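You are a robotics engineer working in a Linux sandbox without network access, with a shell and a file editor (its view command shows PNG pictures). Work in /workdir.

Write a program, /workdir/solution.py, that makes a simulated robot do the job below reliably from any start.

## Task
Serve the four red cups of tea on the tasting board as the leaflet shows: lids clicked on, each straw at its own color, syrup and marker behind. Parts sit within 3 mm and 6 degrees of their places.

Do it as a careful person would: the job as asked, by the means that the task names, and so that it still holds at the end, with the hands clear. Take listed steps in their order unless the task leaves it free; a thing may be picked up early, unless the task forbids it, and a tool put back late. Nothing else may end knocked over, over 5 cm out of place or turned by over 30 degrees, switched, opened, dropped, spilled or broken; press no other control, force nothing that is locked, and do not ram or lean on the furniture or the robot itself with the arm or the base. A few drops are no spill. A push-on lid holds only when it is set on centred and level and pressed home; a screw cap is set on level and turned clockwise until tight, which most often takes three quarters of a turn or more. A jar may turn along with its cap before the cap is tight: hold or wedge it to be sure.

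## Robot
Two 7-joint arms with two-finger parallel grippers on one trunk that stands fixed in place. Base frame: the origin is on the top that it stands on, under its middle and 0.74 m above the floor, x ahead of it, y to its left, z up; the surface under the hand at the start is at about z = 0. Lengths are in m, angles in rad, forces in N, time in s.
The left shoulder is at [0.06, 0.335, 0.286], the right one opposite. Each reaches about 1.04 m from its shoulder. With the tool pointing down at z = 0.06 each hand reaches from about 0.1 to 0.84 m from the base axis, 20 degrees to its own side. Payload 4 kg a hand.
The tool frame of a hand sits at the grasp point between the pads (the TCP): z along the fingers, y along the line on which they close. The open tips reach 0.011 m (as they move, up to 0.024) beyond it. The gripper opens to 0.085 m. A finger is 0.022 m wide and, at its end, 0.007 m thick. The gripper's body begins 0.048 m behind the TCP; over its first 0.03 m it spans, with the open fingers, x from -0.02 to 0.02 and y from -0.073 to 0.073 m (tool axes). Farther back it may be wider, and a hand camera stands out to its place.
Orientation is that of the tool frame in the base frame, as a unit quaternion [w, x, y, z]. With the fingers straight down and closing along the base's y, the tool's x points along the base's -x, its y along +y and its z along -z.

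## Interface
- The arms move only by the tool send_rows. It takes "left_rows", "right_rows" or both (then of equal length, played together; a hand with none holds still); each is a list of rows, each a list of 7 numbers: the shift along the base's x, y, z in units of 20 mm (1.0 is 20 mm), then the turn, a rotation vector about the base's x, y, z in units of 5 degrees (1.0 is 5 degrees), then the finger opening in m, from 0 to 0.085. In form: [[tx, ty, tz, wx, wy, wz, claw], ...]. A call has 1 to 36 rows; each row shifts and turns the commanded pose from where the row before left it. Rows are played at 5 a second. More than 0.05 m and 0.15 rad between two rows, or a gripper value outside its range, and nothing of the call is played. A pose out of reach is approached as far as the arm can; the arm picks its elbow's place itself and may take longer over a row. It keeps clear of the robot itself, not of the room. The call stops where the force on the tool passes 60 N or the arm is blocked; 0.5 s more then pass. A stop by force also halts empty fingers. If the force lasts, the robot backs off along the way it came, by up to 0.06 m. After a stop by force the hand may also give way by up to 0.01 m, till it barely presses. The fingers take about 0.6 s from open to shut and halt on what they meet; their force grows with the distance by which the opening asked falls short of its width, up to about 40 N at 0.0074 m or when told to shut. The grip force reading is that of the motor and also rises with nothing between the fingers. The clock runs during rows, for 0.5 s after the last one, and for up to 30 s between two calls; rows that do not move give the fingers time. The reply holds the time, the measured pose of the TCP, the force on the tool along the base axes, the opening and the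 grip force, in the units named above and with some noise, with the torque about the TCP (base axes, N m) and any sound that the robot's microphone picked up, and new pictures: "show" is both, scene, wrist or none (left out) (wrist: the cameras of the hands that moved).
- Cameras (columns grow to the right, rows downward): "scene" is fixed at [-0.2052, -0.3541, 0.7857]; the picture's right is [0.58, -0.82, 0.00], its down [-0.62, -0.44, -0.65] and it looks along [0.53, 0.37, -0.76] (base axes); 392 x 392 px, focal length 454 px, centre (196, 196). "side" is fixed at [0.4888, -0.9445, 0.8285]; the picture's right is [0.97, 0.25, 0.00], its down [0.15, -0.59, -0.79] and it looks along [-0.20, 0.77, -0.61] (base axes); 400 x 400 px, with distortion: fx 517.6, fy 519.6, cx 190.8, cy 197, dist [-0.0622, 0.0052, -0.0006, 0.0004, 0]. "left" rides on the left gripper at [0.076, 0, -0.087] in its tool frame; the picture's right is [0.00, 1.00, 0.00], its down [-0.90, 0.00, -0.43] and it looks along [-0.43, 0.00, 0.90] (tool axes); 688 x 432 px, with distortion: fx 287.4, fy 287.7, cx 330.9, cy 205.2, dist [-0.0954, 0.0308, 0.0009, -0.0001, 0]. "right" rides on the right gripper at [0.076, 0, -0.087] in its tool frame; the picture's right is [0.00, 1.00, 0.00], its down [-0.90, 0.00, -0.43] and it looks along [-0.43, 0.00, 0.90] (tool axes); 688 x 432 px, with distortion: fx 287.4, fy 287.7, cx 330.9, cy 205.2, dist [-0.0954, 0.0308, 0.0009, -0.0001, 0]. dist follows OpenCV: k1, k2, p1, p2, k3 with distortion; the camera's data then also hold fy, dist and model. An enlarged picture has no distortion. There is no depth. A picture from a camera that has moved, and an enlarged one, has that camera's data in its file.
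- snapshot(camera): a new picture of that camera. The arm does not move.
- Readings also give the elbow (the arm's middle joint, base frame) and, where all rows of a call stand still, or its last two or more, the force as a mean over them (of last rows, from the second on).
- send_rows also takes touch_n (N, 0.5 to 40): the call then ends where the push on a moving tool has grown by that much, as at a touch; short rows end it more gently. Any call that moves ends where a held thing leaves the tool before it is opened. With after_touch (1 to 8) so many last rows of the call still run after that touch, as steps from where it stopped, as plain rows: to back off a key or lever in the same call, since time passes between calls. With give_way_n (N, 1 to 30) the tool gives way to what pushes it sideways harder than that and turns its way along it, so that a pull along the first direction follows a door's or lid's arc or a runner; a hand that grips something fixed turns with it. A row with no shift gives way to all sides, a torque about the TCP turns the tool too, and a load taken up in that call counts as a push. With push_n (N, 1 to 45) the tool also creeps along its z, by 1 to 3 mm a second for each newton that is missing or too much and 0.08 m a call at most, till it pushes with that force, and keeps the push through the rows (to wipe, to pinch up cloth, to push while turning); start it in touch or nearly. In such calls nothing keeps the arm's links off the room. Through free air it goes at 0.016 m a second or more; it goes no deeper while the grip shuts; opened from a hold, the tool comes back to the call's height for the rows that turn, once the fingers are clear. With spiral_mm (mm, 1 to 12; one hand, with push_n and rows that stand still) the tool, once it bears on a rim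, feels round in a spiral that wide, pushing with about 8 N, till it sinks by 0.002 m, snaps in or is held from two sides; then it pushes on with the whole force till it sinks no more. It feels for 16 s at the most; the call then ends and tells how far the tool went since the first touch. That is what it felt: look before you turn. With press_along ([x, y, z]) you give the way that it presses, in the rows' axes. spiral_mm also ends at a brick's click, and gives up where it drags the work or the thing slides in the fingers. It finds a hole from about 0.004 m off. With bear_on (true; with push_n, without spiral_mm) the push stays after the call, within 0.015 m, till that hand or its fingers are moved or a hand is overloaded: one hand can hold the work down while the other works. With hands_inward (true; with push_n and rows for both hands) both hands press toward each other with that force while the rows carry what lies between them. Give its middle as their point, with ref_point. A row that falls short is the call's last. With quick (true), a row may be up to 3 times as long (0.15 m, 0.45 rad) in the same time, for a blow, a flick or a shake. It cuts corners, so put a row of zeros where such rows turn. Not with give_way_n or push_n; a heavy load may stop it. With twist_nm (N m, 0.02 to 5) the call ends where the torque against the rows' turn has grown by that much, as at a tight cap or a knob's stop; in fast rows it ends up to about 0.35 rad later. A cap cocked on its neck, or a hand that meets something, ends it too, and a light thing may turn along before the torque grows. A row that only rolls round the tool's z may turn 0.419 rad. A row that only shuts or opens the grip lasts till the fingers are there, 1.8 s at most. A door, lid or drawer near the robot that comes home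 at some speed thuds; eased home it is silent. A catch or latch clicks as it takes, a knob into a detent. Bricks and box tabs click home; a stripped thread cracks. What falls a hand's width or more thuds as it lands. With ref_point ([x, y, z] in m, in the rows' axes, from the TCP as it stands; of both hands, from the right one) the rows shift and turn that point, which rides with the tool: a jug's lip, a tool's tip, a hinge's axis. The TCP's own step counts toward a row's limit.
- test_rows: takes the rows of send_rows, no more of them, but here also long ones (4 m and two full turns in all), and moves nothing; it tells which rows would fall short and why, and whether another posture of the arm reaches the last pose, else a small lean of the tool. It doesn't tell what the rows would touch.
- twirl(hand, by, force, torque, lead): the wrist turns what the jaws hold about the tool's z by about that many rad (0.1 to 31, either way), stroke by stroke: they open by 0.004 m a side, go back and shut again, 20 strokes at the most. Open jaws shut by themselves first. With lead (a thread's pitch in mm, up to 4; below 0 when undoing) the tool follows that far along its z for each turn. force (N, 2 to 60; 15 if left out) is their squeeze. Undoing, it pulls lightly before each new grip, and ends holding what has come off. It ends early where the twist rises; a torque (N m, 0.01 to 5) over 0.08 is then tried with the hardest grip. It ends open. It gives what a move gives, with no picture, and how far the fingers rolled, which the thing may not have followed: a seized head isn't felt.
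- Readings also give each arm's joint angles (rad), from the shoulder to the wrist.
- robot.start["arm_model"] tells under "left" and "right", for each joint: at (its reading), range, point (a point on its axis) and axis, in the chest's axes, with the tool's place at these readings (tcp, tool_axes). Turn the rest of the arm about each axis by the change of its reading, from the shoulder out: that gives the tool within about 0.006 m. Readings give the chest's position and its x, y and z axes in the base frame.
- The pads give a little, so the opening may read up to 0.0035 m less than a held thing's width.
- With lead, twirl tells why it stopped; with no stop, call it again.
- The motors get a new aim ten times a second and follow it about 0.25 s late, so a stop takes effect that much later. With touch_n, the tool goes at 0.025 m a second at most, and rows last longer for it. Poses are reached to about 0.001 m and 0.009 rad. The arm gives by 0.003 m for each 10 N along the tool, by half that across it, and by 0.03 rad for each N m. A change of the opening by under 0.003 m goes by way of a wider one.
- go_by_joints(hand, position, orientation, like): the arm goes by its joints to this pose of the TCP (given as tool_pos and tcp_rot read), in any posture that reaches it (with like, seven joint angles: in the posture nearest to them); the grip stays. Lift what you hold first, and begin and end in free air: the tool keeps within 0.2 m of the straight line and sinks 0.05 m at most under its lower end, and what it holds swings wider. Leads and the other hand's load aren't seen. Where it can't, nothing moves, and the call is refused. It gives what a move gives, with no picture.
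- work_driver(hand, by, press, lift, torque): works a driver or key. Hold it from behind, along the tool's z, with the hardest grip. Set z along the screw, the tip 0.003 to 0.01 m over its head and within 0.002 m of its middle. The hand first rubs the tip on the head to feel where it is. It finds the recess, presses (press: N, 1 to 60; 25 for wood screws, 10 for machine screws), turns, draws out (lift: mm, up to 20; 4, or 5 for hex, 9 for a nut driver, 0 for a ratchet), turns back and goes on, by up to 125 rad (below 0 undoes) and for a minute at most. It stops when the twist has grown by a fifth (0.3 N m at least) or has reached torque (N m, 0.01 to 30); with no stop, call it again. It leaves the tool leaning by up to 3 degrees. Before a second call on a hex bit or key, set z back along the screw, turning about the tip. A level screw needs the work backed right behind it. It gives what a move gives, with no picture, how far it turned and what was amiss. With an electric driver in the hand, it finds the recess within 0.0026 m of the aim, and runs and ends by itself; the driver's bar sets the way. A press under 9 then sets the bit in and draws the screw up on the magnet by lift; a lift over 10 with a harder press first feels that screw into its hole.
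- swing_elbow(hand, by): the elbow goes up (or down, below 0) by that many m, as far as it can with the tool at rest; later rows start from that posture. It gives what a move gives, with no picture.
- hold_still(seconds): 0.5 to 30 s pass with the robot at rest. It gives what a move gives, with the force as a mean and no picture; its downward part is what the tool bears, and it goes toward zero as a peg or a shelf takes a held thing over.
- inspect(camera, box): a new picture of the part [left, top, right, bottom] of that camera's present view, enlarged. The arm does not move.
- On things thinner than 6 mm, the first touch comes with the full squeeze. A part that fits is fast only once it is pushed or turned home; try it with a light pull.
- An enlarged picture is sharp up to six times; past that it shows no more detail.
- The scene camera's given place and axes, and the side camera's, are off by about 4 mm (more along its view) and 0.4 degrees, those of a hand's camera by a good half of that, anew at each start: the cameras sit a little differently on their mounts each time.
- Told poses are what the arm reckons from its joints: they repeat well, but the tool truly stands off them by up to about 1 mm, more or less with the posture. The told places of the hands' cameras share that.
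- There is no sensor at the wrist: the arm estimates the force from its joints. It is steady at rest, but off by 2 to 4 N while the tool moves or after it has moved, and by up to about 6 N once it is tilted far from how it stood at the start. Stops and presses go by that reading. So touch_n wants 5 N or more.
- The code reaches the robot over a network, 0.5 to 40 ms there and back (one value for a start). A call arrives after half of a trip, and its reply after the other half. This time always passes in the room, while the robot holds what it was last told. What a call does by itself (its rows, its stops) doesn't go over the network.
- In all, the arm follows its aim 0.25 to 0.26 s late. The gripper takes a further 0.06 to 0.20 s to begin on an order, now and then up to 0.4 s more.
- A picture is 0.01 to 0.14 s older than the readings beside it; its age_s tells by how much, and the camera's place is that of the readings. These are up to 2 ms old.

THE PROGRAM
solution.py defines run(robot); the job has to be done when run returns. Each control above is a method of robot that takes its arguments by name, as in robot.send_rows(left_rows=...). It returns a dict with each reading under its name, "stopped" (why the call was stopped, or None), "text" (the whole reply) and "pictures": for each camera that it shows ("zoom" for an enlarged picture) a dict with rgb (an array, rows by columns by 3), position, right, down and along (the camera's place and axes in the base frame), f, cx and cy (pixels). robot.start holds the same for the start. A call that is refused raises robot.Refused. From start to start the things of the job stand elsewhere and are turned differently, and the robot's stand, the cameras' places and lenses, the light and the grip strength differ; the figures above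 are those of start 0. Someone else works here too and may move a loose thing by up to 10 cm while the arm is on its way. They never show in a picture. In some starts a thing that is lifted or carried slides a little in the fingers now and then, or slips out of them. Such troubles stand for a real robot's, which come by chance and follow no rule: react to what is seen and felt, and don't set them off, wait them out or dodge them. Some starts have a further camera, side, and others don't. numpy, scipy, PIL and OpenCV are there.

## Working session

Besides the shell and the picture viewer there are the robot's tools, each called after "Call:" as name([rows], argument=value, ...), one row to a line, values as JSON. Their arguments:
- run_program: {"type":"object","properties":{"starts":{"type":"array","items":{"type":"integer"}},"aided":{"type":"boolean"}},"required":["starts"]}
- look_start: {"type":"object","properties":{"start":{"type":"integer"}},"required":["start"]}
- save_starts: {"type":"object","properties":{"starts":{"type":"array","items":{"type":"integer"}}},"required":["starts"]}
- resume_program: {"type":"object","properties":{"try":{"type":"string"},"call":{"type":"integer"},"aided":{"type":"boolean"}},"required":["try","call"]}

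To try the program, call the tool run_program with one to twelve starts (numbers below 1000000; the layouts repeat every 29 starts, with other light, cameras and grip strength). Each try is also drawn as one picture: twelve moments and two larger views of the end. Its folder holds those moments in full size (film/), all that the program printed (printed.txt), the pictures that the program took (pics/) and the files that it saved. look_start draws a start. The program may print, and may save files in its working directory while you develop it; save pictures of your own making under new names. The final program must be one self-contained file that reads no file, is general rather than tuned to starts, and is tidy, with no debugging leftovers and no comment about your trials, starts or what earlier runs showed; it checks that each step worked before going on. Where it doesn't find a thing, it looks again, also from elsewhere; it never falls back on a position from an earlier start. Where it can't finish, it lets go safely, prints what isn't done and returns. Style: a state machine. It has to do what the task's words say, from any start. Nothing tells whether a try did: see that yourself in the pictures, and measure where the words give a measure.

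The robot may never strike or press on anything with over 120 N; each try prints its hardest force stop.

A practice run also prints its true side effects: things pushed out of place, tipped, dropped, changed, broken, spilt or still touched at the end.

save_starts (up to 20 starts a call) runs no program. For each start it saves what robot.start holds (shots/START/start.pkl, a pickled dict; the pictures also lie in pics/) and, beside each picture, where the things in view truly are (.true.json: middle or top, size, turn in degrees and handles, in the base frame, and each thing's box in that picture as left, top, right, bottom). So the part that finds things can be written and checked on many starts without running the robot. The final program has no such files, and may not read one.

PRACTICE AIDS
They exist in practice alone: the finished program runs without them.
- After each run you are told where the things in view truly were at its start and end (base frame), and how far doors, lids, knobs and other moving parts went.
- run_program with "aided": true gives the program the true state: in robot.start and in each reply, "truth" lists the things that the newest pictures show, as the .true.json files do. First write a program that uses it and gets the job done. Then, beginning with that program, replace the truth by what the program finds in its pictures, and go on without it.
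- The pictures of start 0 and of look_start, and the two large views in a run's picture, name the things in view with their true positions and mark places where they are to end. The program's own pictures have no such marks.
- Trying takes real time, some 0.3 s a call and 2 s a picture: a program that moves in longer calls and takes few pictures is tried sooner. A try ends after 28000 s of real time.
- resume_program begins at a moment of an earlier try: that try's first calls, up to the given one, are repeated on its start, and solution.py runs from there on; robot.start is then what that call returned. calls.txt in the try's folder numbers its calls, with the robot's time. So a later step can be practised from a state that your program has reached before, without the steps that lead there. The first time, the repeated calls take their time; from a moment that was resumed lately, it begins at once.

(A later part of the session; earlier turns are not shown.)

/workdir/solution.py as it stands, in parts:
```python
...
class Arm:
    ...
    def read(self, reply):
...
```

```bash
cd /workdir && cat src/c_outlines.py src/e_search.py
```

```text
# ---------------------------------------------------------------------------------------------
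# Shapes, and fitting their outlines to pictures
# ---------------------------------------------------------------------------------------------

ANY, BRIGHTER, DARKER, BLUER = (0, 0, 0), (1, 1, 1), (-1, -1, -1), (-1, 1, 1)

# The arc of a circle that counts for an eye above it, and for one below it.
ON_TOP, UNDERNEATH = ("all", "none"), ("none", "all")
TOP_RIM, BOTTOM_RIM = ("all", "near"), ("near", "all")
TOP_END, BOTTOM_END = ("far", "near"), ("near", "far")
BAND = ("near", "near")


class Circle(NamedTuple):
    """An edge round a shape's axis; inside is how its inside differs from its outside."""
    radius: float
    height: float
    arcs: tuple = ON_TOP
    inside: tuple = ANY
    centre: tuple = (0.0, 0.0)
    oval: float = 0.0


class Wall(NamedTuple):
    """A stretch of an upright cylinder or cone, seen by its two sides."""
    radius: float
    bottom: float
    top: float
    flare: float = 0.0


@dataclass(frozen=True, eq=False)
class Shape:
    """Edges that show in pictures, and the solid as (height, radius) pairs from the foot up."""
    circles: tuple
    walls: tuple = ()
    solid: tuple = ((0.0, 0.0), (0.0001, 0.0))
    hollow_up_to: float = 0.0

    @property
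    def height(self):
        return self.solid[-1][0]

    @property
    def radius(self):
        return max(radius for _, radius in self.solid)


@dataclass(frozen=True, eq=False)
class Body:
    """A shape in the base frame; it stands on its foot, along the last of its axes."""
    shape: Shape
    foot: np.ndarray
    axes: np.ndarray = field(default_factory=lambda: np.eye(3))

    @property
    def lean(self):
        return math.acos(np.clip(self.axes[2, 2], -1, 1))

    @property
    def middle(self):
        return self.at(self.shape.height / 2)

    def at(self, height):
        return self.foot + height * self.axes[:, 2]

    def carry(self, points):
        return self.foot + points @ self.axes.T

    def moved(self, twist, pivot):
        """Turned about the pivot by twist[3:], then shifted by twist[:3]."""
        turn = turned(twist[3:])
        return Body(self.shape, pivot + turn @ (self.foot - pivot) + twist[:3], turn @ self.axes)

    def flipped(self):
        return Body(self.shape, self.at(self.shape.height), self.axes * (1, -1, -1))

    def carried(self, pos, axes):
        """A body given in tool coordinates, for the tool at this pose."""
        return Body(self.shape, pos + axes @ self.foot, axes @ self.axes)

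    def relative_to(self, pos, axes):
        return self.carried(-pos @ axes, axes.T)

    def wall(self, heights, eye):
        """Points at these heights on the side that faces the eye."""
        facing = level(bearing((eye - self.foot) @ self.axes))
        radii = np.interp(heights, *zip(*self.shape.solid))
        return self.carry(np.outer(radii, facing) + np.outer(heights, UP))

    def surface(self):
        """Points on the solid."""
        heights = np.linspace(0, self.shape.height, math.ceil(self.shape.height / 0.012) + 1)
        radii = np.interp(heights, *zip(*self.shape.solid))
        spokes = np.array([level(angle) for angle in np.arange(12) * math.tau / 12])
        return self.carry((radii[:, None, None] * spokes + heights[:, None, None] * UP)
                          .reshape(-1, 3))

    def hides(self, points, eye):
        """Which of the points the solid hides from the eye."""
        points, eye = (points - self.foot) @ self.axes, (eye - self.foot) @ self.axes
        heights = np.linspace(self.shape.hollow_up_to, self.shape.height, 32)
        radii = np.interp(heights, *zip(*self.shape.solid))
        share = (heights - points[:, 2:]) / (eye[2] - points[:, 2:])
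        crossing = points[:, None, :2] + share[..., None] * (eye - points)[:, None, :2]
        return ((share > 0) & (np.abs(heights - points[:, 2:]) > 0.003)
                & (np.linalg.norm(crossing, axis=2) < radii)).any(1)

    def outline(self, eye):
        """Edge points facing the eye, in own axes: rows of point, tangent, outward, inside."""
        eye = (eye - self.foot) @ self.axes
        rows = []
        for radius, height, arcs, inside, centre, oval in self.shape.circles:
            angles = np.linspace(0, math.tau, int(16 + 1600 * radius), endpoint=False)
            outward = np.stack([np.cos(angles), np.sin(angles), 0 * angles], 1)
            points = radius * outward * (1 + oval, 1 - oval, 1) + (*centre, height)
            facing = np.sum(outward * unit(eye - points), 1)
            edge = np.stack(np.broadcast_arrays(points, np.cross(UP, outward), outward, inside), 1)
            counts = {"all": facing < 2, "near": facing > 0.03, "far": facing < 0, "none": facing > 2}
            rows.append(edge[counts[arcs[int(eye[2] < height)]]])
        for radius, bottom, top, flare in self.shape.walls:
            grazing = (radius + flare * eye[2]) / math.hypot(*eye[:2])
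            heights = np.arange(bottom + 0.001, top, 0.0025)[:, None]
            for side in (-1, 1) if grazing < 0.7 else ():
                outward = level(bearing(eye) + side * math.acos(grazing))
                slope = UP + flare * outward
                rows.append(np.stack(np.broadcast_arrays(radius * outward + heights * slope, slope,
                                                         outward, ANY), 1))
        return np.concatenate(rows)


class Edges:
    """The points of a body's outline that one view shows, and how the picture meets them."""

    def __init__(self, body, view, blockers=()):
        self.view, self.lens = view, view.lens
        outline = body.outline(self.lens.origin)
        shown = view.shows(body.carry(outline[:, 0]), [*blockers, body])
        self.share_shown = shown.mean()
        self.local, tangents, outward, self.inside = outline[shown].transpose(1, 0, 2)
        self.points = body.carry(self.local)
        self.pixels = self.lens.project(self.points)
        along, across = (self.lens.project(body.carry(self.local + 1e-4 * step)) - self.pixels
                         for step in (tangents, outward))
        normals = unit(along[:, ::-1] * (1, -1))
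        self.normals = normals * np.sign(np.sum(normals * across, 1))[:, None]
        self.scale = view.pixels_per_metre(body.middle)

    def agreement(self, points, blur):
        """For each copy of the points, the sum of how well a picture edge runs through them."""
        return self.view.edges_at(self.lens.project(points), self.normals, self.inside,
                                  blur * self.scale).sum(-1)

    def snap(self, reach):
        """Find the picture's edge within reach of each point: sets targets and weights."""
        offsets = np.linspace(-1, 1, 33) * max(reach * self.scale, 2.5)
        step = max(0.00012 * self.scale, 0.7)
        image = self.view.smoothed(step)
        pixels = self.pixels[:, None] + offsets[:, None] * self.normals[:, None]
        change = (sample(image, pixels - step * self.normals[:, None])
                  - sample(image, pixels + step * self.normals[:, None]))
        strength = np.linalg.norm(change, axis=2)
        strength[np.sum(change * self.inside[:, None], 2) < 0] = 0
        best = np.argmax(strength * np.exp(-np.linspace(-1, 1, 33) ** 2), 1).clip(1, 31)
        rows = np.arange(len(best))
        for _ in range(8):
            best = (best + np.sign(strength[rows, best + 1] - strength[rows, best - 1]).astype(int)
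                    * (np.maximum(strength[rows, best + 1], strength[rows, best - 1])
                       > strength[rows, best])).clip(1, 31)
        before, peak, after = (strength[rows, best + k] for k in (-1, 0, 1))
        fine = np.clip((after - before) / (2 * (2 * peak - before - after) + 1e-6), -1, 1)
        found = offsets[best] + fine * (offsets[1] - offsets[0])
        self.targets = self.pixels + found[:, None] * self.normals
        self.weights = ramp(peak, 5, 25) * (peak >= np.maximum(before, after))

    def misses(self, body, lens):
        """Distances of the outline from the snapped edges, in units of their uncertainty."""
        miss = np.sum((lens.project(body.carry(self.local)) - self.targets) * self.normals, 1)
        return self.weights * miss / (0.3 + 0.00008 * self.scale)


class Fit(NamedTuple):
    body: Body
    support: float


def solve(misses, parameters):
    """Robust Gauss-Newton steps for parameters that are scaled to a prior of one."""
    for _ in range(6):
        miss = misses(parameters)
        slopes = np.stack([(misses(parameters + step) - miss) / 0.001
                           for step in 0.001 * np.eye(len(parameters))], 1)
        weights = 0.25 / (1 + (miss / max(2 * np.median(np.abs(miss)), 0.8)) ** 2)
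        parameters = parameters - np.linalg.solve(
            slopes.T @ (weights[:, None] * slopes) + np.eye(len(parameters)),
            slopes.T @ (weights * miss) + parameters)
    return parameters


def fit(body, views, freedom, pivot=None, blockers=()):
    """Fit a body to the views.

    Each row of freedom is a twist by which the body may be off, as one standard deviation.
    The longer ones are searched on a grid first.  The support is the share of the shown outline
    that lies on edges of the pictures.
    """
    pivot = body.foot if pivot is None else pivot

    def edges_of(guess):
        edges = [Edges(guess, view, blockers) for view in views]
        return [e for e in edges if e.share_shown > 0.2]

    edges = edges_of(body)
    if not edges:
        return Fit(body, 0.0)
    lever = np.linalg.norm(edges[0].points - pivot, axis=1).mean()
    spans = 2.5 * np.linalg.norm(freedom * np.repeat([1, lever], 3), axis=1)
    spacing = max(0.001, (np.prod(2 * spans[spans > 0.003]) / 1500) ** (1 / max(sum(spans > 0.003), 1)))
    grid = np.array(list(itertools.product(*(
        np.linspace(-2.5, 2.5, 2 * round(span / spacing) + 1) if span > 0.003 else [0.0]
        for span in spans))))
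    twists = grid @ freedom
    turns = turned(twists[:, 3:])
    scores = sum(e.agreement(pivot + twists[:, None, :3]
                             + np.einsum("kij,nj->kni", turns, e.points - pivot), 0.5 * spacing)
                 for e in edges) / sum(len(e.points) for e in edges)
    parameters = grid[np.argmax(scores - 0.003 * np.sum(grid ** 2, 1))]

    for reach in (1.6 * spacing, 0.001, 0.0006):
        edges = edges_of(body.moved(parameters @ freedom, pivot))
        if not edges:
            return Fit(body, 0.0)
        for e in edges:
            e.snap(reach)
        parameters = solve(lambda p: np.concatenate(
            [e.misses(body.moved(p @ freedom, pivot), e.lens) for e in edges]), parameters)
    body = body.moved(parameters @ freedom, pivot)
    return Fit(body, sum(e.agreement(body.carry(e.local)[None], 0.0002)[0] for e in edges)
               / sum(len(e.points) for e in edges))


def freedoms(shift, turn=(0, 0, 0), axes=np.eye(3)):
    """Rows of twists for standard deviations along and about the given axes."""
    rows = np.diag([*shift, *turn]) @ np.kron(np.eye(2), axes.T)
    return rows[rows.any(1)]

# ---------------------------------------------------------------------------------------------
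# Searching the table: pictures are redrawn as seen from straight above
# ---------------------------------------------------------------------------------------------

CELL = 0.002
PLAN = np.stack(np.meshgrid(np.arange(-0.14, 0.62, CELL), np.arange(-0.8, 0.62, CELL), [0.0],
                            indexing="ij"), -1)[:, :, 0].astype(np.float32)
CUP_IN_RACK, STICK_IN_HOLDER = 0.025, 0.007


def from_above(view, image, z):
    """A picture, or a map of it, as it would lie on the level plane at this height."""
    return sample(image, view.lens.project(PLAN + z * UP))


def circle_kernel(radius):
    ticks = np.arange(-math.ceil(radius / CELL) - 1, math.ceil(radius / CELL) + 2) * CELL
    x, y = np.meshgrid(ticks, ticks)
    weights = np.maximum(1 - np.abs(np.hypot(x, y) - radius) / CELL, 0)
    return weights / weights.sum(), np.arctan2(y, x)


def circle_mean(plan, radius):
    return cv2.filter2D(plan, -1, circle_kernel(radius)[0])


def circle_edge(plan, radius):
    """How much of the circle round each cell runs along an edge."""
    dx, dy = cv2.Sobel(plan, -1, 1, 0) / 4, cv2.Sobel(plan, -1, 0, 1) / 4
    power = dx * dx + dy * dy + 12 ** 2
    weights, angle = circle_kernel(radius)
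    return (cv2.filter2D((dx * dx - dy * dy) / power, -1, weights * np.cos(2 * angle))
            + cv2.filter2D(2 * dx * dy / power, -1, weights * np.sin(2 * angle)))


def ring_likeness(view, z):
    """A likeness is a map of how well the thing would show, standing there at this height."""
    tint = from_above(view, view.colours.max(2), z)
    return circle_mean(tint, 0.024) - circle_mean(tint, 0.033)


def cup_likeness(view, z):
    white = from_above(view, view.smoothed(0.5).min(2), z + 0.046)
    red = from_above(view, view.tint(-5, 10, 0.6), z + 0.046)
    return ((circle_edge(white, 0.0255) + circle_edge(white, 0.0205)) / 2
            * (ramp(circle_mean(red, 0.03), 0.0, 0.15) if z == CUP_IN_RACK else 1))


def lid_likeness(view, z):
    grey = view.smoothed(0.5).mean(2)
    top, boss = from_above(view, grey, z + 0.007), from_above(view, grey, z + 0.0105)
    hole = 1 - circle_mean(boss, 0.001) / (circle_mean(boss, 0.013) + 1)
    plain = 1 - ramp(circle_mean(from_above(view, view.hsv[..., 1], z + 0.007), 0.015), 0.15, 0.3)
    return (circle_edge(top, 0.027) + np.clip(ndimage.maximum_filter(hole, 3), 0, 0.4)) * plain


def straw_likeness(view, z):
    """One channel for each colour."""
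    column = np.stack([from_above(view, view.colours, z + h) for h in np.linspace(0.029, 0.091, 5)])
    column = 0.5 * (column.mean(0) + column.min(0))
    return column - circle_mean(column, 0.008)


def marker_likeness(view, z):
    orange = view.tint(12, 30, 0.75)
    top, neck = (from_above(view, orange, z + height) for height in (0.099, 0.081))
    return (np.minimum(circle_mean(top, 0.007), circle_mean(neck, 0.007))
            - circle_mean(top, 0.017))


def bottle_likeness(view, z):
    brown = view.tint(12, 36, 0.6)
    cap = from_above(view, (1 - ramp(view.hsv[..., 2], 0.3, 0.5)) * (1 - brown), z + 0.075)
    shoulder = from_above(view, brown, z + 0.053)
    return (circle_mean(cap, 0.005)
            * ramp(circle_mean(shoulder, 0.012) - circle_mean(shoulder, 0.026), 0.0, 0.5))


def combined(likeness, views, z, height=0.0):
    """The mean of a likeness over the views that show a thing of this height in each cell."""
    total = weights = 0
    for view in views:
        shown = cv2.blur(from_above(view, view.clear, z + 0.7 * height), (17, 17))
        distance2 = np.sum((PLAN + (z + 0.7 * height) * UP - view.lens.origin) ** 2, 2)
        weight = (ramp(shown, 0.7, 1.0) * 0.1 / distance2)[..., None]
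        total, weights = total + weight * np.atleast_3d(likeness(view, z)), weights + weight
    return (total / np.maximum(weights, 0.1)).astype(np.float32)


def cell_of(point):
    return tuple(np.round((point - PLAN[0, 0])[:2] / CELL).astype(int))


def peaks(scores, count, least):
    """The best places on a map, at least 2 cm apart."""
    tops = np.argwhere((scores == ndimage.maximum_filter(scores, 21)) & (scores > least))
    return [PLAN[i, j].astype(float) for i, j in sorted(tops, key=lambda t: -scores[tuple(t)])[:count]]


def bottle_paint(views, body):
    """How well one of the views shows brown glass with a pale label where the body is."""
    def shown(view, tint, heights):
        return view.mean_at(view.tint(*tint), body.wall(heights, view.lens.origin))

    return max(math.sqrt(shown(view, (10, 38, 0.5), [0.018, 0.05, 0.055])
                         * shown(view, (38, 75, 0.2), [0.029, 0.035, 0.041])) for view in views)


def colours_at(views, points):
    """How much of each of the four colours the views show at these points."""
    return dict(zip(HUES, sum(view.mean_at(view.colours, points) for view in views)))


# ---------------------------------------------------------------------------------------------
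# Finding a part that has fallen and may lie in any way
# ---------------------------------------------------------------------------------------------

def standing_out(image, sigma):
    return np.maximum(image - cv2.GaussianBlur(image, (0, 0), sigma), 0)


class Mark(NamedTuple):
    """A map of a picture, and where on a part it should be high: up the axis, and out from it."""
    image: np.ndarray
    heights: tuple
    radius: float = 0.0


def lid_marks(view, pixels_per_mm, _):
    def square(mm):
        return np.ones((2 * round(mm * pixels_per_mm / 2) + 1,) * 2)

    grey = cv2.GaussianBlur(view.hsv[..., 2], (0, 0), 1.2 * pixels_per_mm)
    dot = 1 - grey / (cv2.morphologyEx(grey, cv2.MORPH_CLOSE, square(12)) + 0.01)
    plain = 1 - ramp(cv2.blur(view.hsv[..., 1] * view.hsv[..., 2], square(18).shape), 0.1, 0.2)
    return [Mark(cv2.dilate(ramp(dot, 0.0, 0.4), square(2.5)) * plain, (0.0095,))]


def straw_marks(view, pixels_per_mm, colour):
    streak = standing_out(view.colours[..., list(HUES).index(colour)], 7 * pixels_per_mm)
    return [Mark(ramp(streak, 0.0, 0.4), tuple(np.linspace(0.004, 0.091, 9)))]


def bottle_marks(view, *_):
    brown, light = view.tint(12, 36, 0.6), ramp(view.hsv[..., 2], 0.3, 0.5)
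    return [Mark(view.tint(36, 75, 0.14) * light, (0.03, 0.039), 0.013),
            Mark(brown, (0.012, 0.052), 0.012), Mark((1 - light) * (1 - brown), (0.07,))]


def marker_marks(view, pixels_per_mm, _):
    return [Mark(standing_out(view.tint(12, 30, 0.75), 20 * pixels_per_mm), (0.084, 0.094)),
            Mark(view.tint(20, 50, 0.2), (0.01, 0.035, 0.06))]


def axes_facing(directions, toward):
    """Axes with these directions as their last, and their first turned toward a point of view."""
    beside = unit(np.cross(directions, toward))
    return np.stack([np.cross(beside, directions), beside, directions], -1)


class Sweep:
    """Tries out a great many poses of a shape against some views, and breeds the best."""

    def __init__(self, shape, views, marks):
        self.shape, self.views, self.marks = shape, views, marks
        self.anchor = np.mean(marks[0][0].heights)
        outlines = (Body(shape, np.zeros(3)).outline(np.array([1.0, 0.0, z])) for z in (-0.7, 0.7))
        self.outlines = np.stack([rows[np.linspace(0, len(rows) - 1, 48).astype(int)]
                                  for rows in outlines])
        self.outlines[:, :, 0] -= self.anchor * UP

    def seeds(self, centre, reach, blocks):
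        """The points near the centre, outside the blocks, where the views show the first mark."""
        ticks = np.arange(-reach, reach, 0.003)
        plane = np.stack(np.meshgrid(ticks + centre[0], ticks + centre[1], [0.0]), -1)[:, :, 0]
        points, scores = [], []
        for z in np.arange(max(centre[2] - reach, 0.003), min(centre[2] + reach, 0.13), 0.004):
            layer, marked, shown = plane + z * UP, 0, 0
            for view, marks in zip(self.views, self.marks):
                pixels = view.lens.project(layer)
                clear = sample(view.clear, pixels)
                marked, shown = marked + clear * sample(marks[0].image, pixels), shown + clear
            points.append(layer.reshape(-1, 3))
            scores.append((marked / (shown + 1)).ravel())
        best = np.concatenate(points)[np.argsort(-np.concatenate(scores))[:6000]]
        free = np.min([block.distance(best) for block in blocks], 0) > 0
        return best[np.argsort(~free, kind="stable")[:500]]

    def paint(self, points, directions):
        """For each view, how well the marks show along an axis with its anchor at the points."""
        def shown(lens, mark):
            facing = axes_facing(directions, lens.origin - points)[..., 0]
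            spots = ((points + mark.radius * facing)[:, None]
                     + np.subtract(mark.heights, self.anchor)[:, None] * directions[:, None])
            return sample(mark.image, lens.project(spots)).mean(1)

        return [np.prod([shown(view.lens, mark) for mark in marks], 0) ** (1 / len(marks))
                for view, marks in zip(self.views, self.marks)]

    def paint_on(self, body):
        return np.max(self.paint(body.at(self.anchor)[None], body.axes[None, :, 2]))

    def scores(self, points, directions, blur):
        """How well the shape shows with its anchor at the points and its axis in the directions."""
        total = weights = 0
        for view, paint in zip(self.views, self.paint(points, directions)):
            lens = view.lens
            toward = lens.origin - points
            outline = self.outlines[(np.sum(directions * toward, 1) > 0).astype(int)]
            axes = axes_facing(directions, toward).transpose(0, 2, 1)
            pixels, aside, outside = (
                lens.project(points[:, None] + (outline[:, :, 0] + step) @ axes)
                for step in (0, 0.001 * outline[:, :, 1], 0.001 * outline[:, :, 2]))
            normals = unit((aside - pixels)[..., ::-1] * (1, -1))
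            normals *= np.sign(np.sum(normals * (outside - pixels), -1))[..., None]
            edges = view.edges_at(pixels, normals, outline[:, :, 3],
                                  blur * view.pixels_per_metre(points.mean(0)))
            shown = view.shows(points)
            total = total + shown * (0.5 * paint + edges.mean(1))
            weights = weights + shown
        return total / (weights + 1)

    def best(self, seeds, count):
        """The likeliest bodies that have their anchor near one of the seeds."""
        random = np.random.default_rng(0)
        points = random.choice(seeds, 30000)
        directions = unit(random.normal(size=points.shape))
        for spread, kinds in ((1.0, 100), (0.6, 40), (0.35, 20), (0.2, count)):
            order = np.argsort(-self.scores(points, directions, 0.002 * spread))
            cells = np.round(np.c_[points / 0.02, directions / 0.5])[order]
            chosen = order[np.sort(np.unique(cells, axis=0, return_index=True)[1])[:kinds]]
            parents = points[chosen], directions[chosen]
            points, directions = (np.repeat(values, 8000 // kinds, 0) for values in parents)
            shift, turn = random.normal(size=(2, *points.shape)) * spread
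            along = np.sum(shift * directions, 1, keepdims=True) * directions
            points = points + 0.002 * shift + 0.05 * self.shape.height * along
            directions = unit(directions + 0.003 / max(self.shape.height / 2, self.shape.radius) * turn)
        return [Body(self.shape, point - self.anchor * direction, axes_facing(direction, (1, 0.1, 0.01)))
                for point, direction in zip(*parents)]
```

```bash
cd /workdir && cat src/z_debug.py src/y_drop.py src/w_lids.py build.sh sm.sh rl.sh lg.sh ed.py dv.py off.py
```

```text
# ---- debug ----
import pickle, time, traceback
_log = open('log.txt', 'w'); _G = {'truth': {}, 'n': 0, 'clock': 0, 'job': None, 'views': [], 'state': ''}
def L(*a): _print(f"{_G['clock']:6.1f}", *a, file=_log, flush=True)
def _mm(v): return np.round(np.asarray(v, float) * 1000, 1).tolist()
_print = print
def print(*a): _print(*a); L('!!', *a)
class _Robot:
    def __init__(s, r): s.r = r; s.start = r.start; s.Refused = r.Refused; s.note(r.start)
    def note(s, rep):
        _G['clock'] = rep.get('clock', _G['clock'])
        if rep.get('truth'): _G['truth'] = rep['truth']
    def __getattr__(s, name):
        def call(**k):
            _G['n'] += 1
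            if _G['n'] > 1600: raise RuntimeError('call cap')
            try: rep = getattr(s.r, name)(**k)
            except s.Refused as e: L(f"   #{_G['n']} REFUSED", name, str(e)[:200]); raise
            s.note(rep)
            if name == 'test_rows':
                if 'fall short' in rep['text'] and _G.get('lt') != _G['clock']: _G['lt'] = _G['clock']; L('   test:', rep['text'][:200].replace('\n', ' | '))
                return rep
            extra = [l for l in rep['text'].split('\n') if not l.startswith(('clock', 'left', 'right', 'chest'))]
            if name == 'send_rows':
                sd = 'left' if 'left_rows' in k else 'right'; rows = k[sd + '_rows']
                L(f"   #{_G['n']} {sd[0]} {len(rows)}r", _mm(rep[sd + '_tool_pos']), 'F', rep[sd + '_contact_force'], 'w', rep[sd + '_width'], rep[sd + '_grip_force'], 'el', round(rep[sd + '_elbow'][2], 2), np.round(rep[sd + '_joint angles'], 2).tolist() if len(rows) > 9 else '', {x: k[x] for x in k if 'rows' not in x} or '', ' | '.join(extra).replace('the force on the tool changed by as much as was asked', 'TOUCH').replace("; the commanded pose now lies on the row's line as far along as the tool got", '')[:200])
            elif name in ('swing_elbow', 'go_by_joints'):
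                sd = k['hand']; L(f"   #{_G['n']} {name}", k.get('by', ''), _mm(rep[sd + '_tool_pos']), 'el', rep[sd + '_elbow'], np.round(rep[sd + '_joint angles'], 2).tolist(), ' | '.join(extra)[:200])
            return rep
        return call
def _near(body):
    name = {CUP: 'sample cup', PINCHED_CUP: 'sample cup', LID: 'cup lid', STRAW: 'straw', BOTTLE: 'bottle', MARKER: 'marker', BOARD: 'board'}.get(body.shape)
    c = body.at(body.shape.height / 2)
    ts = [t for t in _G['truth'] or [] if name and name in t['name']]
    if not ts: return ''
    t = min(ts, key=lambda t: np.linalg.norm(t['centre'] - c))
    return f"true {_mm(t['centre'])} tilt {t['tilt']} err {_mm(c - t['centre'])}"
_names = {CUP: 'cup', PINCHED_CUP: 'pcup', LID: 'lid', STRAW: 'straw', BOTTLE: 'bottle', MARKER: 'marker', BOARD: 'board', RING: 'ring', BIG_HOLE: 'big', SMALL_HOLE: 'small'}
_fit = fit
def fit(body, views, freedom, pivot=None, blockers=()):
    r = _fit(body, views, freedom, pivot, blockers)
    if _G['state'] not in ('survey',) and not _G.get('quiet'):
        L('   fit', _names[body.shape], [v.n for v in views], round(float(r.support), 2), _mm(r.body.foot), 'd', _mm(r.body.foot - body.foot), 'lean', np.round(np.degrees(r.body.axes[:2, 2]), 1).tolist(), _near(r.body))
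        _G['fits'].append((_G['state'], _names[body.shape], [v.n for v in views], r.body.foot, r.body.axes, r.support, body.foot, body.axes))
    return r
_G['fits'] = []
_sightings, _standing = Scene.sightings, Scene.standing
def _st(self, *a):
    _G['quiet'] = True; r = _standing(self, *a); _G['quiet'] = False
    return r
def _si(self, part, views, centre, reach, hints):
    _G['quiet'] = True; r = list(_sightings(self, part, views, centre, reach, hints)); _G['quiet'] = False
    _G.setdefault('finds', []).append(dict(kind=part.kind.name, label=part.label, views=[v.n for v in views], centre=centre, reach=reach, hints=[(h.foot, h.axes) for h in hints], truth=_G['truth'],
        board=(self.board.foot, self.board.axes), stands=[vars(b) for b in self.stands], parts=[(p.kind.name, p.label, p.body.foot, p.body.axes) for p in self.parts]))
    for s in r[:3 if reach > 0.1 else 1]:
        L('   sight', reach, part.kind.name, [v.n for v in views], round(float(s.support), 2), _mm(s.body.middle), 'lean', round(math.degrees(s.body.lean)), _near(s.body))
    if r: _G['fits'].append((_G['state'], _names[r[0].body.shape], [v.n for v in views], r[0].body.foot, r[0].body.axes, r[0].support, 0, 0))
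    return iter(r)
Scene.sightings, Scene.standing = _si, _st
_cc = Scene.check_colour
def _cl(self, straw, view):
    L('   colour', straw.label, {k: round(float(v), 2) for k, v in colours_at([view], np.linspace(straw.body.at(0.03), straw.body.at(0.09), 12)).items()})
    return _cc(self, straw, view)
Scene.check_colour = _cl
_vinit = View.__init__
def _vi(self, picture, arm):
    _vinit(self, picture, arm); self.n = len(_G['views'])
    p = {k: v for k, v in picture.items() if k != 'rgb'}
    _G['views'].append(dict(pic=p, png=cv2.imencode('.png', picture['rgb'])[1], side=arm.side, pos=arm.pos, axes=arm.axes, width=arm.width, truth=_G['truth'], state=_G['state'], call=_G['n']))
View.__init__ = _vi
def _wrap(name):
    f = getattr(Job, name)
    def g(self):
        _G['state'] = name; p = self.plan; _G[name] = _G.get(name, 0) + 1
        L(name.upper(), *([p.seat.name, p.arm.side, 'cost', round(p.cost, 1), 'yaw', round(p.yaw, 2), 'slant', round(slant(p.hold), 2), 'h', round(gripped_height(p.hold), 3), _mm(p.part.body.foot), 'lean', round(p.part.body.lean, 2)] if name == 'approach' else []))
        r = f(self)
        if name == 'survey':
            for a in self.arms: L('   fix', a.side, _mm(a.camera_fix), a.colour_gains.round(2))
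            for q in self.scene.parts: L('   part', q.kind.name, q.label, _mm(q.body.foot))
        return r
    setattr(Job, name, g)
for _s in State:
    if _s is not State.DONE: _wrap(_s.name.lower())
def run(robot):
    robot = _Robot(robot); job = _G['job'] = Job(robot); t = time.process_time()
    try: job.run()
    except Exception: L(traceback.format_exc()); _print(traceback.format_exc()[-600:])
    _print(_verdict(robot, job))
    _print('calls', _G['n'], 'views', len(_G['views']), 'clock', _G['clock'], 'cpu', round(time.process_time() - t), 'setbacks', job.setbacks)
    pickle.dump(dict(views=_G['views'], fits=_G['fits'], finds=_G.get('finds', []), fix={a.side: a.camera_fix for a in job.arms}, gains={a.side: a.colour_gains for a in job.arms}), open('dump.pkl', 'wb'))

def _verdict(robot, job):
    return 'searches %d' % _G.get('search', 0)


# ---- practice only: let go of parts in mid-carry and record how they land ----
_rng = np.random.default_rng(int(time.time() * 1000) % 2 ** 31)
_get = _Robot.__getattr__
def _ga(s, name):
    call = _get(s, name)
    if name != 'send_rows': return call
    def g(**k):
        job = _G['job']
        if _G['state'] in ('carry',) and job.hold and _G.get('want') and _G['want'](job):
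            key = job.arm.side + '_rows'; rows = k[key]; i = int(_rng.integers(1, len(rows)))
            claw = rows[0][6]; kind = job.plan.part.kind
            rows = [list(r) for r in rows[:i + 3]]
            for r in rows[i:]: r[6] = min(job.plan.grip.width + 0.006, 0.085)
            call(**{key: rows})
            rep = dict(call(**{key: [[0, 0, 0, 0, 0, 0, claw]]}))
            rep['stopped'] = 'the held thing left the tool'; _G['drops'] = _G.get('drops', 0) + 1
            _G['dropped'] = _G.get('dropped', []) + [job.plan.part]
            L('   DROP', kind.name, i, len(k[key]))
            return rep
        return call(**k)
    return g
_Robot.__getattr__ = _ga
_G['want'] = lambda job: job.plan.part.kind is LIDS and _G.get('dropped', []).count(job.plan.part) < 1
LEAFLET_ORDER_ALL = LEAFLET_ORDER
_choose = Job.choose
def _ch(self):
    r = _choose(self)
    return State.FINISH if r is State.APPROACH and self.plan.part.kind is STRAWS else r
Job.choose = _ch
MOST_SETBACKS = 30
#!/bin/bash
# build.sh [extra pieces...] : joins the source pieces into solution.py
cd /workdir; cat src/[a-k]_*.py "$@" > solution.py; cat src/[a-k]_*.py > sol.py
#!/bin/bash
# sm.sh RUN : the recovery story of a run
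grep -E "DROP|SET_DOWN|sight|OFFER|TAKE|NUDGE|!!|REFUSED|Traceback|Error|APPROACH.*lean (0\.[1-9]|[1-9])|leant|limit" runs/$1/log.txt | grep -v "not done" | tr -d ',' | sed -E 's/  */ /g; s/; the commanded pose.*//; s/stopped in row [0-9]+ \([a-z]+ hand\)://' | cut -c1-${2:-150}
#!/bin/bash
# rl.sh RUN from to : part of a run's log
sed -n "${2:-1},${3:-80}p" /workdir/runs/$1/log.txt | tr -d ',' | sed 's/  */ /g; s/the force on the tool changed by as much as was asked/TOUCH/' | cut -c1-${4:-200}
#!/bin/bash
# lg.sh RUN pattern before after [max] [width]
grep -n -m${5:-1} -B${3:-5} -A${4:-5} -E "$2" /workdir/runs/$1/log.txt | tr -d ',' | sed -E 's/  */ /g; s/ el [0-9.]+ (\[[^]]*\])?//; s/stopped in row ([0-9]+) \([a-z]+ hand\):/row\1/; s/; the commanded pose.*//; s/\{.touch_n.: 6\}/T/' | cut -c1-${6:-170}
def sub(path, old, new):
    path='/workdir/src/'+path
    s=open(path).read(); assert s.count(old)==1, (path, old[:70], s.count(old)); open(path,'w').write(s.replace(old,new))
def between(path, a, b, new):
    path='/workdir/src/'+path
    s=open(path).read(); assert s.count(a)==1, (path,a,s.count(a)); i=s.index(a); j=s.index(b,i+len(a)) if b else len(s)
    open(path,'w').write(s[:i]+new+s[j:])
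# dv.py RUN cols scale view[:fitindex]... : pictures of a run with the fitted outlines
from off import *
import sys
D=Dump(sys.argv[1]); ims=[]
for a in sys.argv[4:]:
    n,*k=a.split(':'); v=D.view(int(n)); b=D.bodies(int(n))
    ims.append(draw(v,[] if k==['x'] else [b[int(k[0])]] if k else b[-1:],mask=False))
sheet(ims,'a.png',int(sys.argv[2]),float(sys.argv[3]),sys.argv[4:])
import pickle, numpy as np, cv2, types
import sol
from sol import *
from sheet import sheet
def fake(fix=None,gains=None):
    return types.SimpleNamespace(camera_fix=np.zeros(6) if fix is None else fix, colour_gains=np.ones(3) if gains is None else gains)
def mkview(pic,arm,pos,axes,width):
    arm.pos,arm.axes,arm.width=np.array(pos),axes,width
    return View(pic,arm)
def old(run,name,arm,side='left'):
    d=pickle.load(open(f'runs/{run}/{name}.pkl','rb')); r=d[2]; w,x,y,z=r[side+'_tcp_rot']
    return mkview(d[0],arm,r[side+'_tool_pos'],Rotation.from_quat([x,y,z,w]).as_matrix(),r[side+'_width']),d[1]
def draw(view,bodies,blockers=(),up=1,crop=None,mask=True):
    im=view.rgb.copy()
    if mask: im[...,1]=np.where(view.clear>0,im[...,1],im[...,1]*0.7+50)
    im=cv2.resize(im.astype(np.uint8),None,fx=up,fy=up,interpolation=cv2.INTER_CUBIC)
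    allp=[]
    for b in bodies:
        e=Edges(b,view,blockers)
        for p in e.pixels: cv2.circle(im,tuple(np.round(((p+0.5)*up-0.5)*16).astype(int).tolist()),14,(255,0,255),-1,cv2.LINE_AA,4)
        allp.append(view.lens.project(b.at(b.shape.height/2)))
    if crop:
        c=(np.mean(allp,0)*up).astype(int); im=cv2.getRectSubPix(im,(crop,crop),(float(c[0]),float(c[1])))
    return im
def mm(v): return np.round(np.asarray(v)*1000,2)
SH={'cup':CUP,'pcup':PINCHED_CUP,'lid':LID,'straw':STRAW,'bottle':BOTTLE,'marker':MARKER,'board':BOARD,'ring':RING,'big':BIG_HOLE,'small':SMALL_HOLE}
class Dump:
    def __init__(s,run):
        s.d=pickle.load(open(f'runs/{run}/dump.pkl','rb')); s.arms={k:fake(s.d['fix'][k],s.d['gains'][k]) for k in s.d['fix']}
        s.fits=s.d['fits']
    def view(s,n):
        x=s.d['views'][n]; p=dict(x['pic'],rgb=cv2.imdecode(x['png'],1))
        v=mkview(p,s.arms[x['side']],x['pos'],x['axes'],x['width']); v.truth=x['truth']; v.state=x['state']; v.n=n; v.side=x['side']; return v
    def bodies(s,n): return [Body(SH[f[1]],f[3],f[4]) for f in s.fits if n in f[2]]
```

```bash
cd /workdir && for r in $(ls runs | grep -v "^02[68]"); do f=runs/$r/log.txt; [ -f $f ] && grep -q DROP $f || { [ -f $f ] && grep -H -n -i -E "left the|leaves|slid|slip" $f | head -3 | cut -c1-260; }; done
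```

```text
runs/014_start0/log.txt:1936:2184.7    #1479 l 21r [227.3, -57.0, 174.2] F [0.4, 0.7, -0.9] w 0.0455 0.0 el 0.56  stopped in row 4 (left hand): the held thing left the tool; the commanded pose is now the measured one
runs/014_start0/log.txt:1937:2184.7 !! aim: the left arm stopped: stopped in row 4 (left hand): the held thing left the tool; the commanded pose is now the measured one
runs/020_start4/log.txt:214: 261.9    #181 r 23r [225.4, 6.0, 116.6] F [-0.4, 0.4, 1.3] w 0.0468 0.1 el 0.66 [0.64, 0.46, -0.46, 2.06, 0.09, 0.61, 1.14]  stopped in row 21 (right hand): the held thing left the tool; the commanded pose is now the measured one
runs/020_start4/log.txt:215: 261.9 !! carry: the right arm stopped: stopped in row 21 (right hand): the held thing left the tool; the commanded pose is now the measured one
runs/021_start12/log.txt:386: 483.1    #321 r 27r [205.3, 95.0, 195.2] F [-1.0, 0.8, -0.7] w 0.0 27.8 el 0.64 [0.7, 0.58, -0.83, 1.65, 0.47, 1.12, 1.34]  heard: thud | stopped in row 25 (right hand): the held thing left the tool; the commanded pose is now the 
runs/021_start12/log.txt:387: 483.1 !! carry: the right arm stopped: stopped in row 25 (right hand): the held thing left the tool; the commanded pose is now the measured one
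runs/021_start13/log.txt:426: 459.8    #344 l 6r [119.2, -112.2, 98.7] F [-0.4, -0.2, -1.4] w 0.0207 0.1 el 0.61   stopped in row 6 (left hand): the held thing left the tool; the commanded pose is now the measured one
runs/021_start13/log.txt:427: 459.8 !! grasp: the left arm stopped: stopped in row 6 (left hand): the held thing left the tool; the commanded pose is now the measured one
runs/025_start22/log.txt:242: 273.2    #201 r 17r [191.8, -586.0, 108.8] F [0.2, -1.6, 0.6] w 0.0455 0.1 el 0.67 [-1.43, 0.4, -0.07, 2.2, -0.35, 0.74, 2.43]  stopped in row 5 (right hand): the held thing left the tool; the commanded pose is now the measured on
runs/025_start22/log.txt:243: 273.2 !! carry: the right arm stopped: stopped in row 5 (right hand): the held thing left the tool; the commanded pose is now the measured one
runs/027_start5/log.txt:487: 579.7    #405 r 6r [79.3, -624.8, 101.0] F [-1.4, 0.8, 0.2] w 0.0212 0.2 el 0.67   stopped in row 6 (right hand): the held thing left the tool; the commanded pose is now the measured one
runs/027_start5/log.txt:488: 579.7 !! grasp: the right arm stopped: stopped in row 6 (right hand): the held thing left the tool; the commanded pose is now the measured one
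```

```bash
cd /workdir && ./sm.sh 028_start23 170; echo ----; ./sm.sh 028_start28 170
```

```text
 178.3 DROP lid 14 15
 178.3 !! carry: the left arm stopped: the held thing left the tool
 192.5 sight 0.2 lid [31 32 33 34] 0.68 [325.9 -101.2 55.1] lean 41 true [326.0 -101.0 55.0] tilt 42 err [-0.1 -0.2 0.1]
 215.4 sight 0.05 lid [35 36 37 38] 0.67 [325.8 -101.3 54.5] lean 42 true [326.0 -101.0 55.0] tilt 42 err [-0.2 -0.3 -0.5]
 257.9 DROP lid 2 33
 257.9 !! carry: the right arm stopped: the held thing left the tool
 270.9 sight 0.2 lid [41 42 43 44] 0.75 [160.0 100.7 10.8] lean 177 true [161.0 99.0 7.0] tilt 0 err [-1.0 1.7 3.8]
 270.9 sight 0.2 lid [41 42 43 44] 0.55 [293.1 -82.5 40.6] lean 179 true [326.0 -101.0 55.0] tilt 42 err [-32.9 18.5 -14.4]
 295.9 sight 0.05 lid [45 46 47 48] 0.74 [160.2 100.5 5.6] lean 0 true [161.0 99.0 7.0] tilt 0 err [-0.8 1.5 -1.4]
 321.1 DROP lid 2 23
 321.1 !! carry: the right arm stopped: the held thing left the tool
 335.6 sight 0.2 lid [51 52 53 54] 0.74 [250.9 209.0 11.3] lean 178 true [251.0 208.0 7.0] tilt 0 err [-0.1 1.0 4.3]
 335.6 sight 0.2 lid [51 52 53 54] 0.61 [288.0 3.8 34.9] lean 177 true [326.0 -101.0 55.0] tilt 42 err [-38.0 104.8 -20.1]
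 358.4 sight 0.05 lid [55 56 57 58] 0.71 [251.0 208.9 5.7] lean 1 true [251.0 208.0 7.0] tilt 0 err [-0.0 0.9 -1.3]
 435.4 DROP lid 12 17
 435.4 !! carry: the left arm stopped: the held thing left the tool
 454.3 sight 0.2 lid [66 67 68 69] 0.81 [291.7 -141.8 70.4] lean 11 true [292.0 -142.0 71.0] tilt 11 err [-0.3 0.2 -0.6]
 454.3 sight 0.2 lid [66 67 68 69] 0.61 [292.2 -143.0 52.1] lean 177 true [292.0 -142.0 71.0] tilt 11 err [0.2 -1.0 -18.9]
 480.1 sight 0.05 lid [70 71 72 73] 0.76 [291.8 -141.9 69.9] lean 11 true [292.0 -142.0 71.0] tilt 11 err [-0.2 0.1 -1.1]
 500.6 APPROACH the lid at blue right cost 2.0 yaw 4.19 slant 0.15 h 0.004 [292.6 -142.8 63.5] lean 0.19
 520.0 !! insert: the lid at blue stopped 0.0074 m short
 530.3 !! insert: the lid has left the fingers
 545.5 sight 0.2 lid [81 82 83 84] 0.76 [288.9 -70.3 66.8] lean 174 true [289.0 -72.0 71.0] tilt 6 err [-0.1 1.7 -4.2]
 545.5 sight 0.2 lid [81 82 83 84] 0.73 [351.0 -113.3 38.4] lean 1 true [351.0 -115.0 39.0] tilt 0 err [-0.0 1.7 -0.6]
 545.5 sight 0.2 lid [81 82 83 84] 0.53 [287.1 -72.5 48.6] lean 179 true [289.0 -72.0 71.0] tilt 6 err [-1.9 -0.5 -22.4]
 571.2 sight 0.05 lid [85 86 87 88] 0.76 [288.5 -70.4 70.2] lean 6 true [289.0 -72.0 71.0] tilt 6 err [-0.5 1.6 -0.8]
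 571.2 APPROACH the lid at pink right cost 5.5 yaw 5.5 slant 0.15 h 0.004 [289.2 -70.4 63.7] lean 0.11
----
 221.2 DROP lid 14 15
 221.2 !! carry: the left arm stopped: the held thing left the tool
 235.2 sight 0.2 lid [31 32 33 34] 0.66 [265.0 -50.4 54.1] lean 40 true [265.0 -50.0 54.0] tilt 41 err [-0.0 -0.4 0.1]
 235.2 sight 0.2 lid [31 32 33 34] 0.58 [191.3 203.4 40.1] lean 3 true [198.0 239.0 7.0] tilt 0 err [-6.7 -35.6 33.1]
 258.7 sight 0.05 lid [35 36 37 38] 0.56 [265.0 -50.3 54.0] lean 40 true [265.0 -50.0 54.0] tilt 41 err [-0.0 -0.3 -0.0]
 286.3 DROP lid 16 20
 286.3 !! carry: the left arm stopped: the held thing left the tool
 300.6 sight 0.2 lid [41 42 43 44] 0.74 [235.2 -65.8 76.1] lean 8 true [235.0 -66.0 76.0] tilt 9 err [0.2 0.2 0.1]
 300.6 sight 0.2 lid [41 42 43 44] 0.61 [190.8 203.2 40.2] lean 3 true [198.0 239.0 7.0] tilt 0 err [-7.2 -35.8 33.2]
 323.4 sight 0.05 lid [45 46 47 48] 0.58 [235.2 -65.9 75.7] lean 8 true [235.0 -66.0 76.0] tilt 9 err [0.2 0.1 -0.3]
 341.7 APPROACH the lid at pink right cost 3.7 yaw 0.0 slant 0.0 h 0.002 [235.1 -64.9 69.3] lean 0.15
 365.9 !! insert: the lid at pink stopped 0.0060 m short
 389.2 !! insert: the lid at pink did not click
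 394.0 !! insert: the right arm stopped:  the held thing left the tool
 411.4 sight 0.2 lid [57 58 59 60] 0.66 [206.1 50.7 39.6] lean 175 true [265.0 -50.0 54.0] tilt 41 err [-58.9 100.7 -14.4]
 411.4 sight 0.2 lid [57 58 59 60] 0.66 [131.8 -99.6 8.1] lean 171 true [132.0 -98.0 7.0] tilt 180 err [-0.2 -1.6 1.1]
 433.8 sight 0.05 lid [61 62 63 64] 0.41 [216.0 49.3 52.1] lean 162 true [265.0 -50.0 54.0] tilt 41 err [-49.0 99.3 -1.9]
 456.1 sight 0.05 lid [65 66 67 68] 0.65 [132.4 -99.2 5.9] lean 178 true [132.0 -98.0 7.0] tilt 180 err [0.4 -1.2 -1.1]
 477.5 APPROACH the lid at pink left cost 6.7 yaw 0.0 slant -3.11 h 0.01 [132.2 -99.4 12.4] lean 3.1
 492.8 OFFER
 497.6 #319 REFUSED go_by_joints it found no way there; nothing moved
 497.6 !! offer: it found no way there; nothing moved
 498.7 OFFER
 499.9 #323 REFUSED go_by_joints it found no way there; nothing moved
 499.9 !! offer: it found no way there; nothing moved
 501.0 OFFER
 502.1 #327 REFUSED go_by_joints it found no way there; nothing moved
 502.1 !! offer: it found no way there; nothing moved
 503.3 OFFER
 504.4 #331 REFUSED go_by_joints it found no way there; nothing moved
 504.4 !! offer: it found no way there; nothing moved
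 505.6 SET_DOWN
 526.9 sight 0.2 lid [71 72 73 74] 0.72 [140.5 -100.3 6.4] lean 180 true [139.0 -100.0 7.0] tilt 180 err [1.5 -0.3 -0.6]
 552.2 sight 0.05 lid [75 76 77 78] 0.57 [140.5 -100.1 6.4] lean 180 true [139.0 -100.0 7.0] tilt 180 err [1.5 -0.1 -0.6]
 571.9 APPROACH the lid at pink right cost 12.5 yaw 0.26 slant -2.89 h 0.008 [140.5 -100.1 12.9] lean 3.14
 585.4 OFFER
 590.3 #378 REFUSED go_by_joints it found no way there; nothing moved
 590.3 !! offer: it found no way there; nothing moved
 591.5 OFFER
 592.6 #382 REFUSED go_by_joints it found no way there; nothing moved
 592.6 !! offer: it found no way there; nothing moved
 593.7 OFFER
 594.9 #386 REFUSED go_by_joints it found no way there; nothing moved
 594.9 !! offer: it found no way there; nothing moved
 596.0 OFFER
 597.2 #390 REFUSED go_by_joints it found no way there; nothing moved
 597.2 !! offer: it found no way there; nothing moved
 598.3 SET_DOWN
 633.8 sight 0.2 lid [81 82 83 84] 0.7 [97.4 96.7 6.8] lean 179 true [97.0 98.0 7.0] tilt 180 err [0.4 -1.3 -0.2]
 633.8 sight 0.2 lid [81 82 83 84] 0.52 [229.3 -24.9 38.9] lean 177 true [265.0 -50.0 54.0] tilt 41 err [-35.7 25.1 -15.1]
 667.3 sight 0.05 lid [85 86 87 88] 0.66 [97.4 96.7 6.1] lean 180 true [97.0 98.0 7.0] tilt 180 err [0.4 -1.3 -0.9]
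 703.9 DROP lid 25 33
 703.9 !! carry: the right arm stopped: the held thing left the tool
 723.7 sight 0.2 lid [91 92 93 94] 0.72 [245.1 147.6 38.5] lean 0 true [244.0 149.0 39.0] tilt 0 err [1.1 -1.4 -0.5]
 723.7 sight 0.2 lid [91 92 93 94] 0.54 [213.7 45.3 35.2] lean 2 true [244.0 149.0 39.0] tilt 0 err [-30.3 -103.7 -3.8]
 752.8 sight 0.05 lid [95 96 97 98] 0.68 [245.1 147.7 38.3] lean 0 true [244.0 149.0 39.0] tilt 0 err [1.1 -1.3 -0.7]
 782.6 DROP lid 9 23
 782.6 !! carry: the right arm stopped: the held thing left the tool
 803.6 sight 0.2 lid [101 102 103 104] 0.67 [216.5 50.0 38.0] lean 1 true [244.0 148.0 39.0] tilt 0 err [-27.5 -98.0 -1.0]
 832.3 sight 0.05 lid [105 106 107 108] 0.39 [216.3 49.2 55.1] lean 16 true [244.0 148.0 39.0] tilt 0 err [-27.7 -98.8 16.1]
 903.2 sight 0.2 lid [113 114 115 116] 0.58 [241.5 181.9 26.4] lean 69 true [241.0 182.0 27.0] tilt 68 err [0.5 -0.1 -0.6]
 903.2 sight 0.2 lid [113 114 115 116] 0.41 [314.6 476.1 0.7] lean 104 true [241.0 182.0 27.0] tilt 68 err [73.6 294.1 -26.3]
 933.0 sight 0.05 lid [117 118 119 120] 0.39 [241.6 178.7 24.4] lean 112 true [241.0 182.0 27.0] tilt 68 err [0.6 -3.3 -2.6]
 965.9 sight 0.05 lid [121 122 123 124] 0.15 [314.1 469.7 6.3] lean 103 true [241.0 182.0 27.0] tilt 68 err [73.1 287.7 -20.7]
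1036.6 sight 0.2 lid [129 130 131 132] 0.55 [236.4 -97.4 37.3] lean 178 true [265.0 -50.0 54.0] tilt 41 err [-28.6 -47.4 -16.7]
1069.2 sight 0.05 lid [133 134 135 136] 0.31 [236.8 -98.3 34.7] lean 4 true [265.0 -50.0 54.0] tilt 41 err [-28.2 -48.3 -19.3]
1069.2 !! a lid is nowhere to be seen
1112.6 !! carry: the lid has left the fingers
1131.4 sight 0.2 lid [139 140 141 142] 0.56 [241.2 144.6 38.1] lean 177 true [243.0 147.0 39.0] tilt 0 err [-1.8 -2.4 -0.9]
1160.6 sight 0.05 lid [143 144 145 146] 0.51 [242.9 147.0 37.8] lean 0 true [243.0 147.0 39.0] tilt 0 err [-0.1 -0.0 -1.2]
1208.9 !! grasp: the fingers closed to 0.0602 m on the lid
1223.2 sight 0.2 lid [149 150 151 152] 0.73 [247.1 141.1 38.5] lean 1 true [246.0 143.0 39.0] tilt 0 err [1.1 -1.9 -0.5]
1223.2 sight 0.2 lid [149 150 151 152] 0.72 [235.8 216.1 8.7] lean 171 true [235.0 218.0 7.0] tilt 180 err [0.8 -1.9 1.7]
1223.2 sight 0.2 lid [149 150 151 152] 0.68 [217.9 39.9 34.7] lean 179 true [246.0 143.0 39.0] tilt 0 err [-28.1 -103.1 -4.3]
1245.8 sight 0.05 lid [153 154 155 156] 0.67 [246.9 141.0 38.4] lean 1 true [246.0 143.0 39.0] tilt 0 err [0.9 -2.0 -0.6]
```

```bash
cd /workdir && ./build.sh src/z_debug.py && python3 -c "import ast;ast.parse(open('solution.py').read())" && wc -l solution.py
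```

```text
2293 solution.py
```

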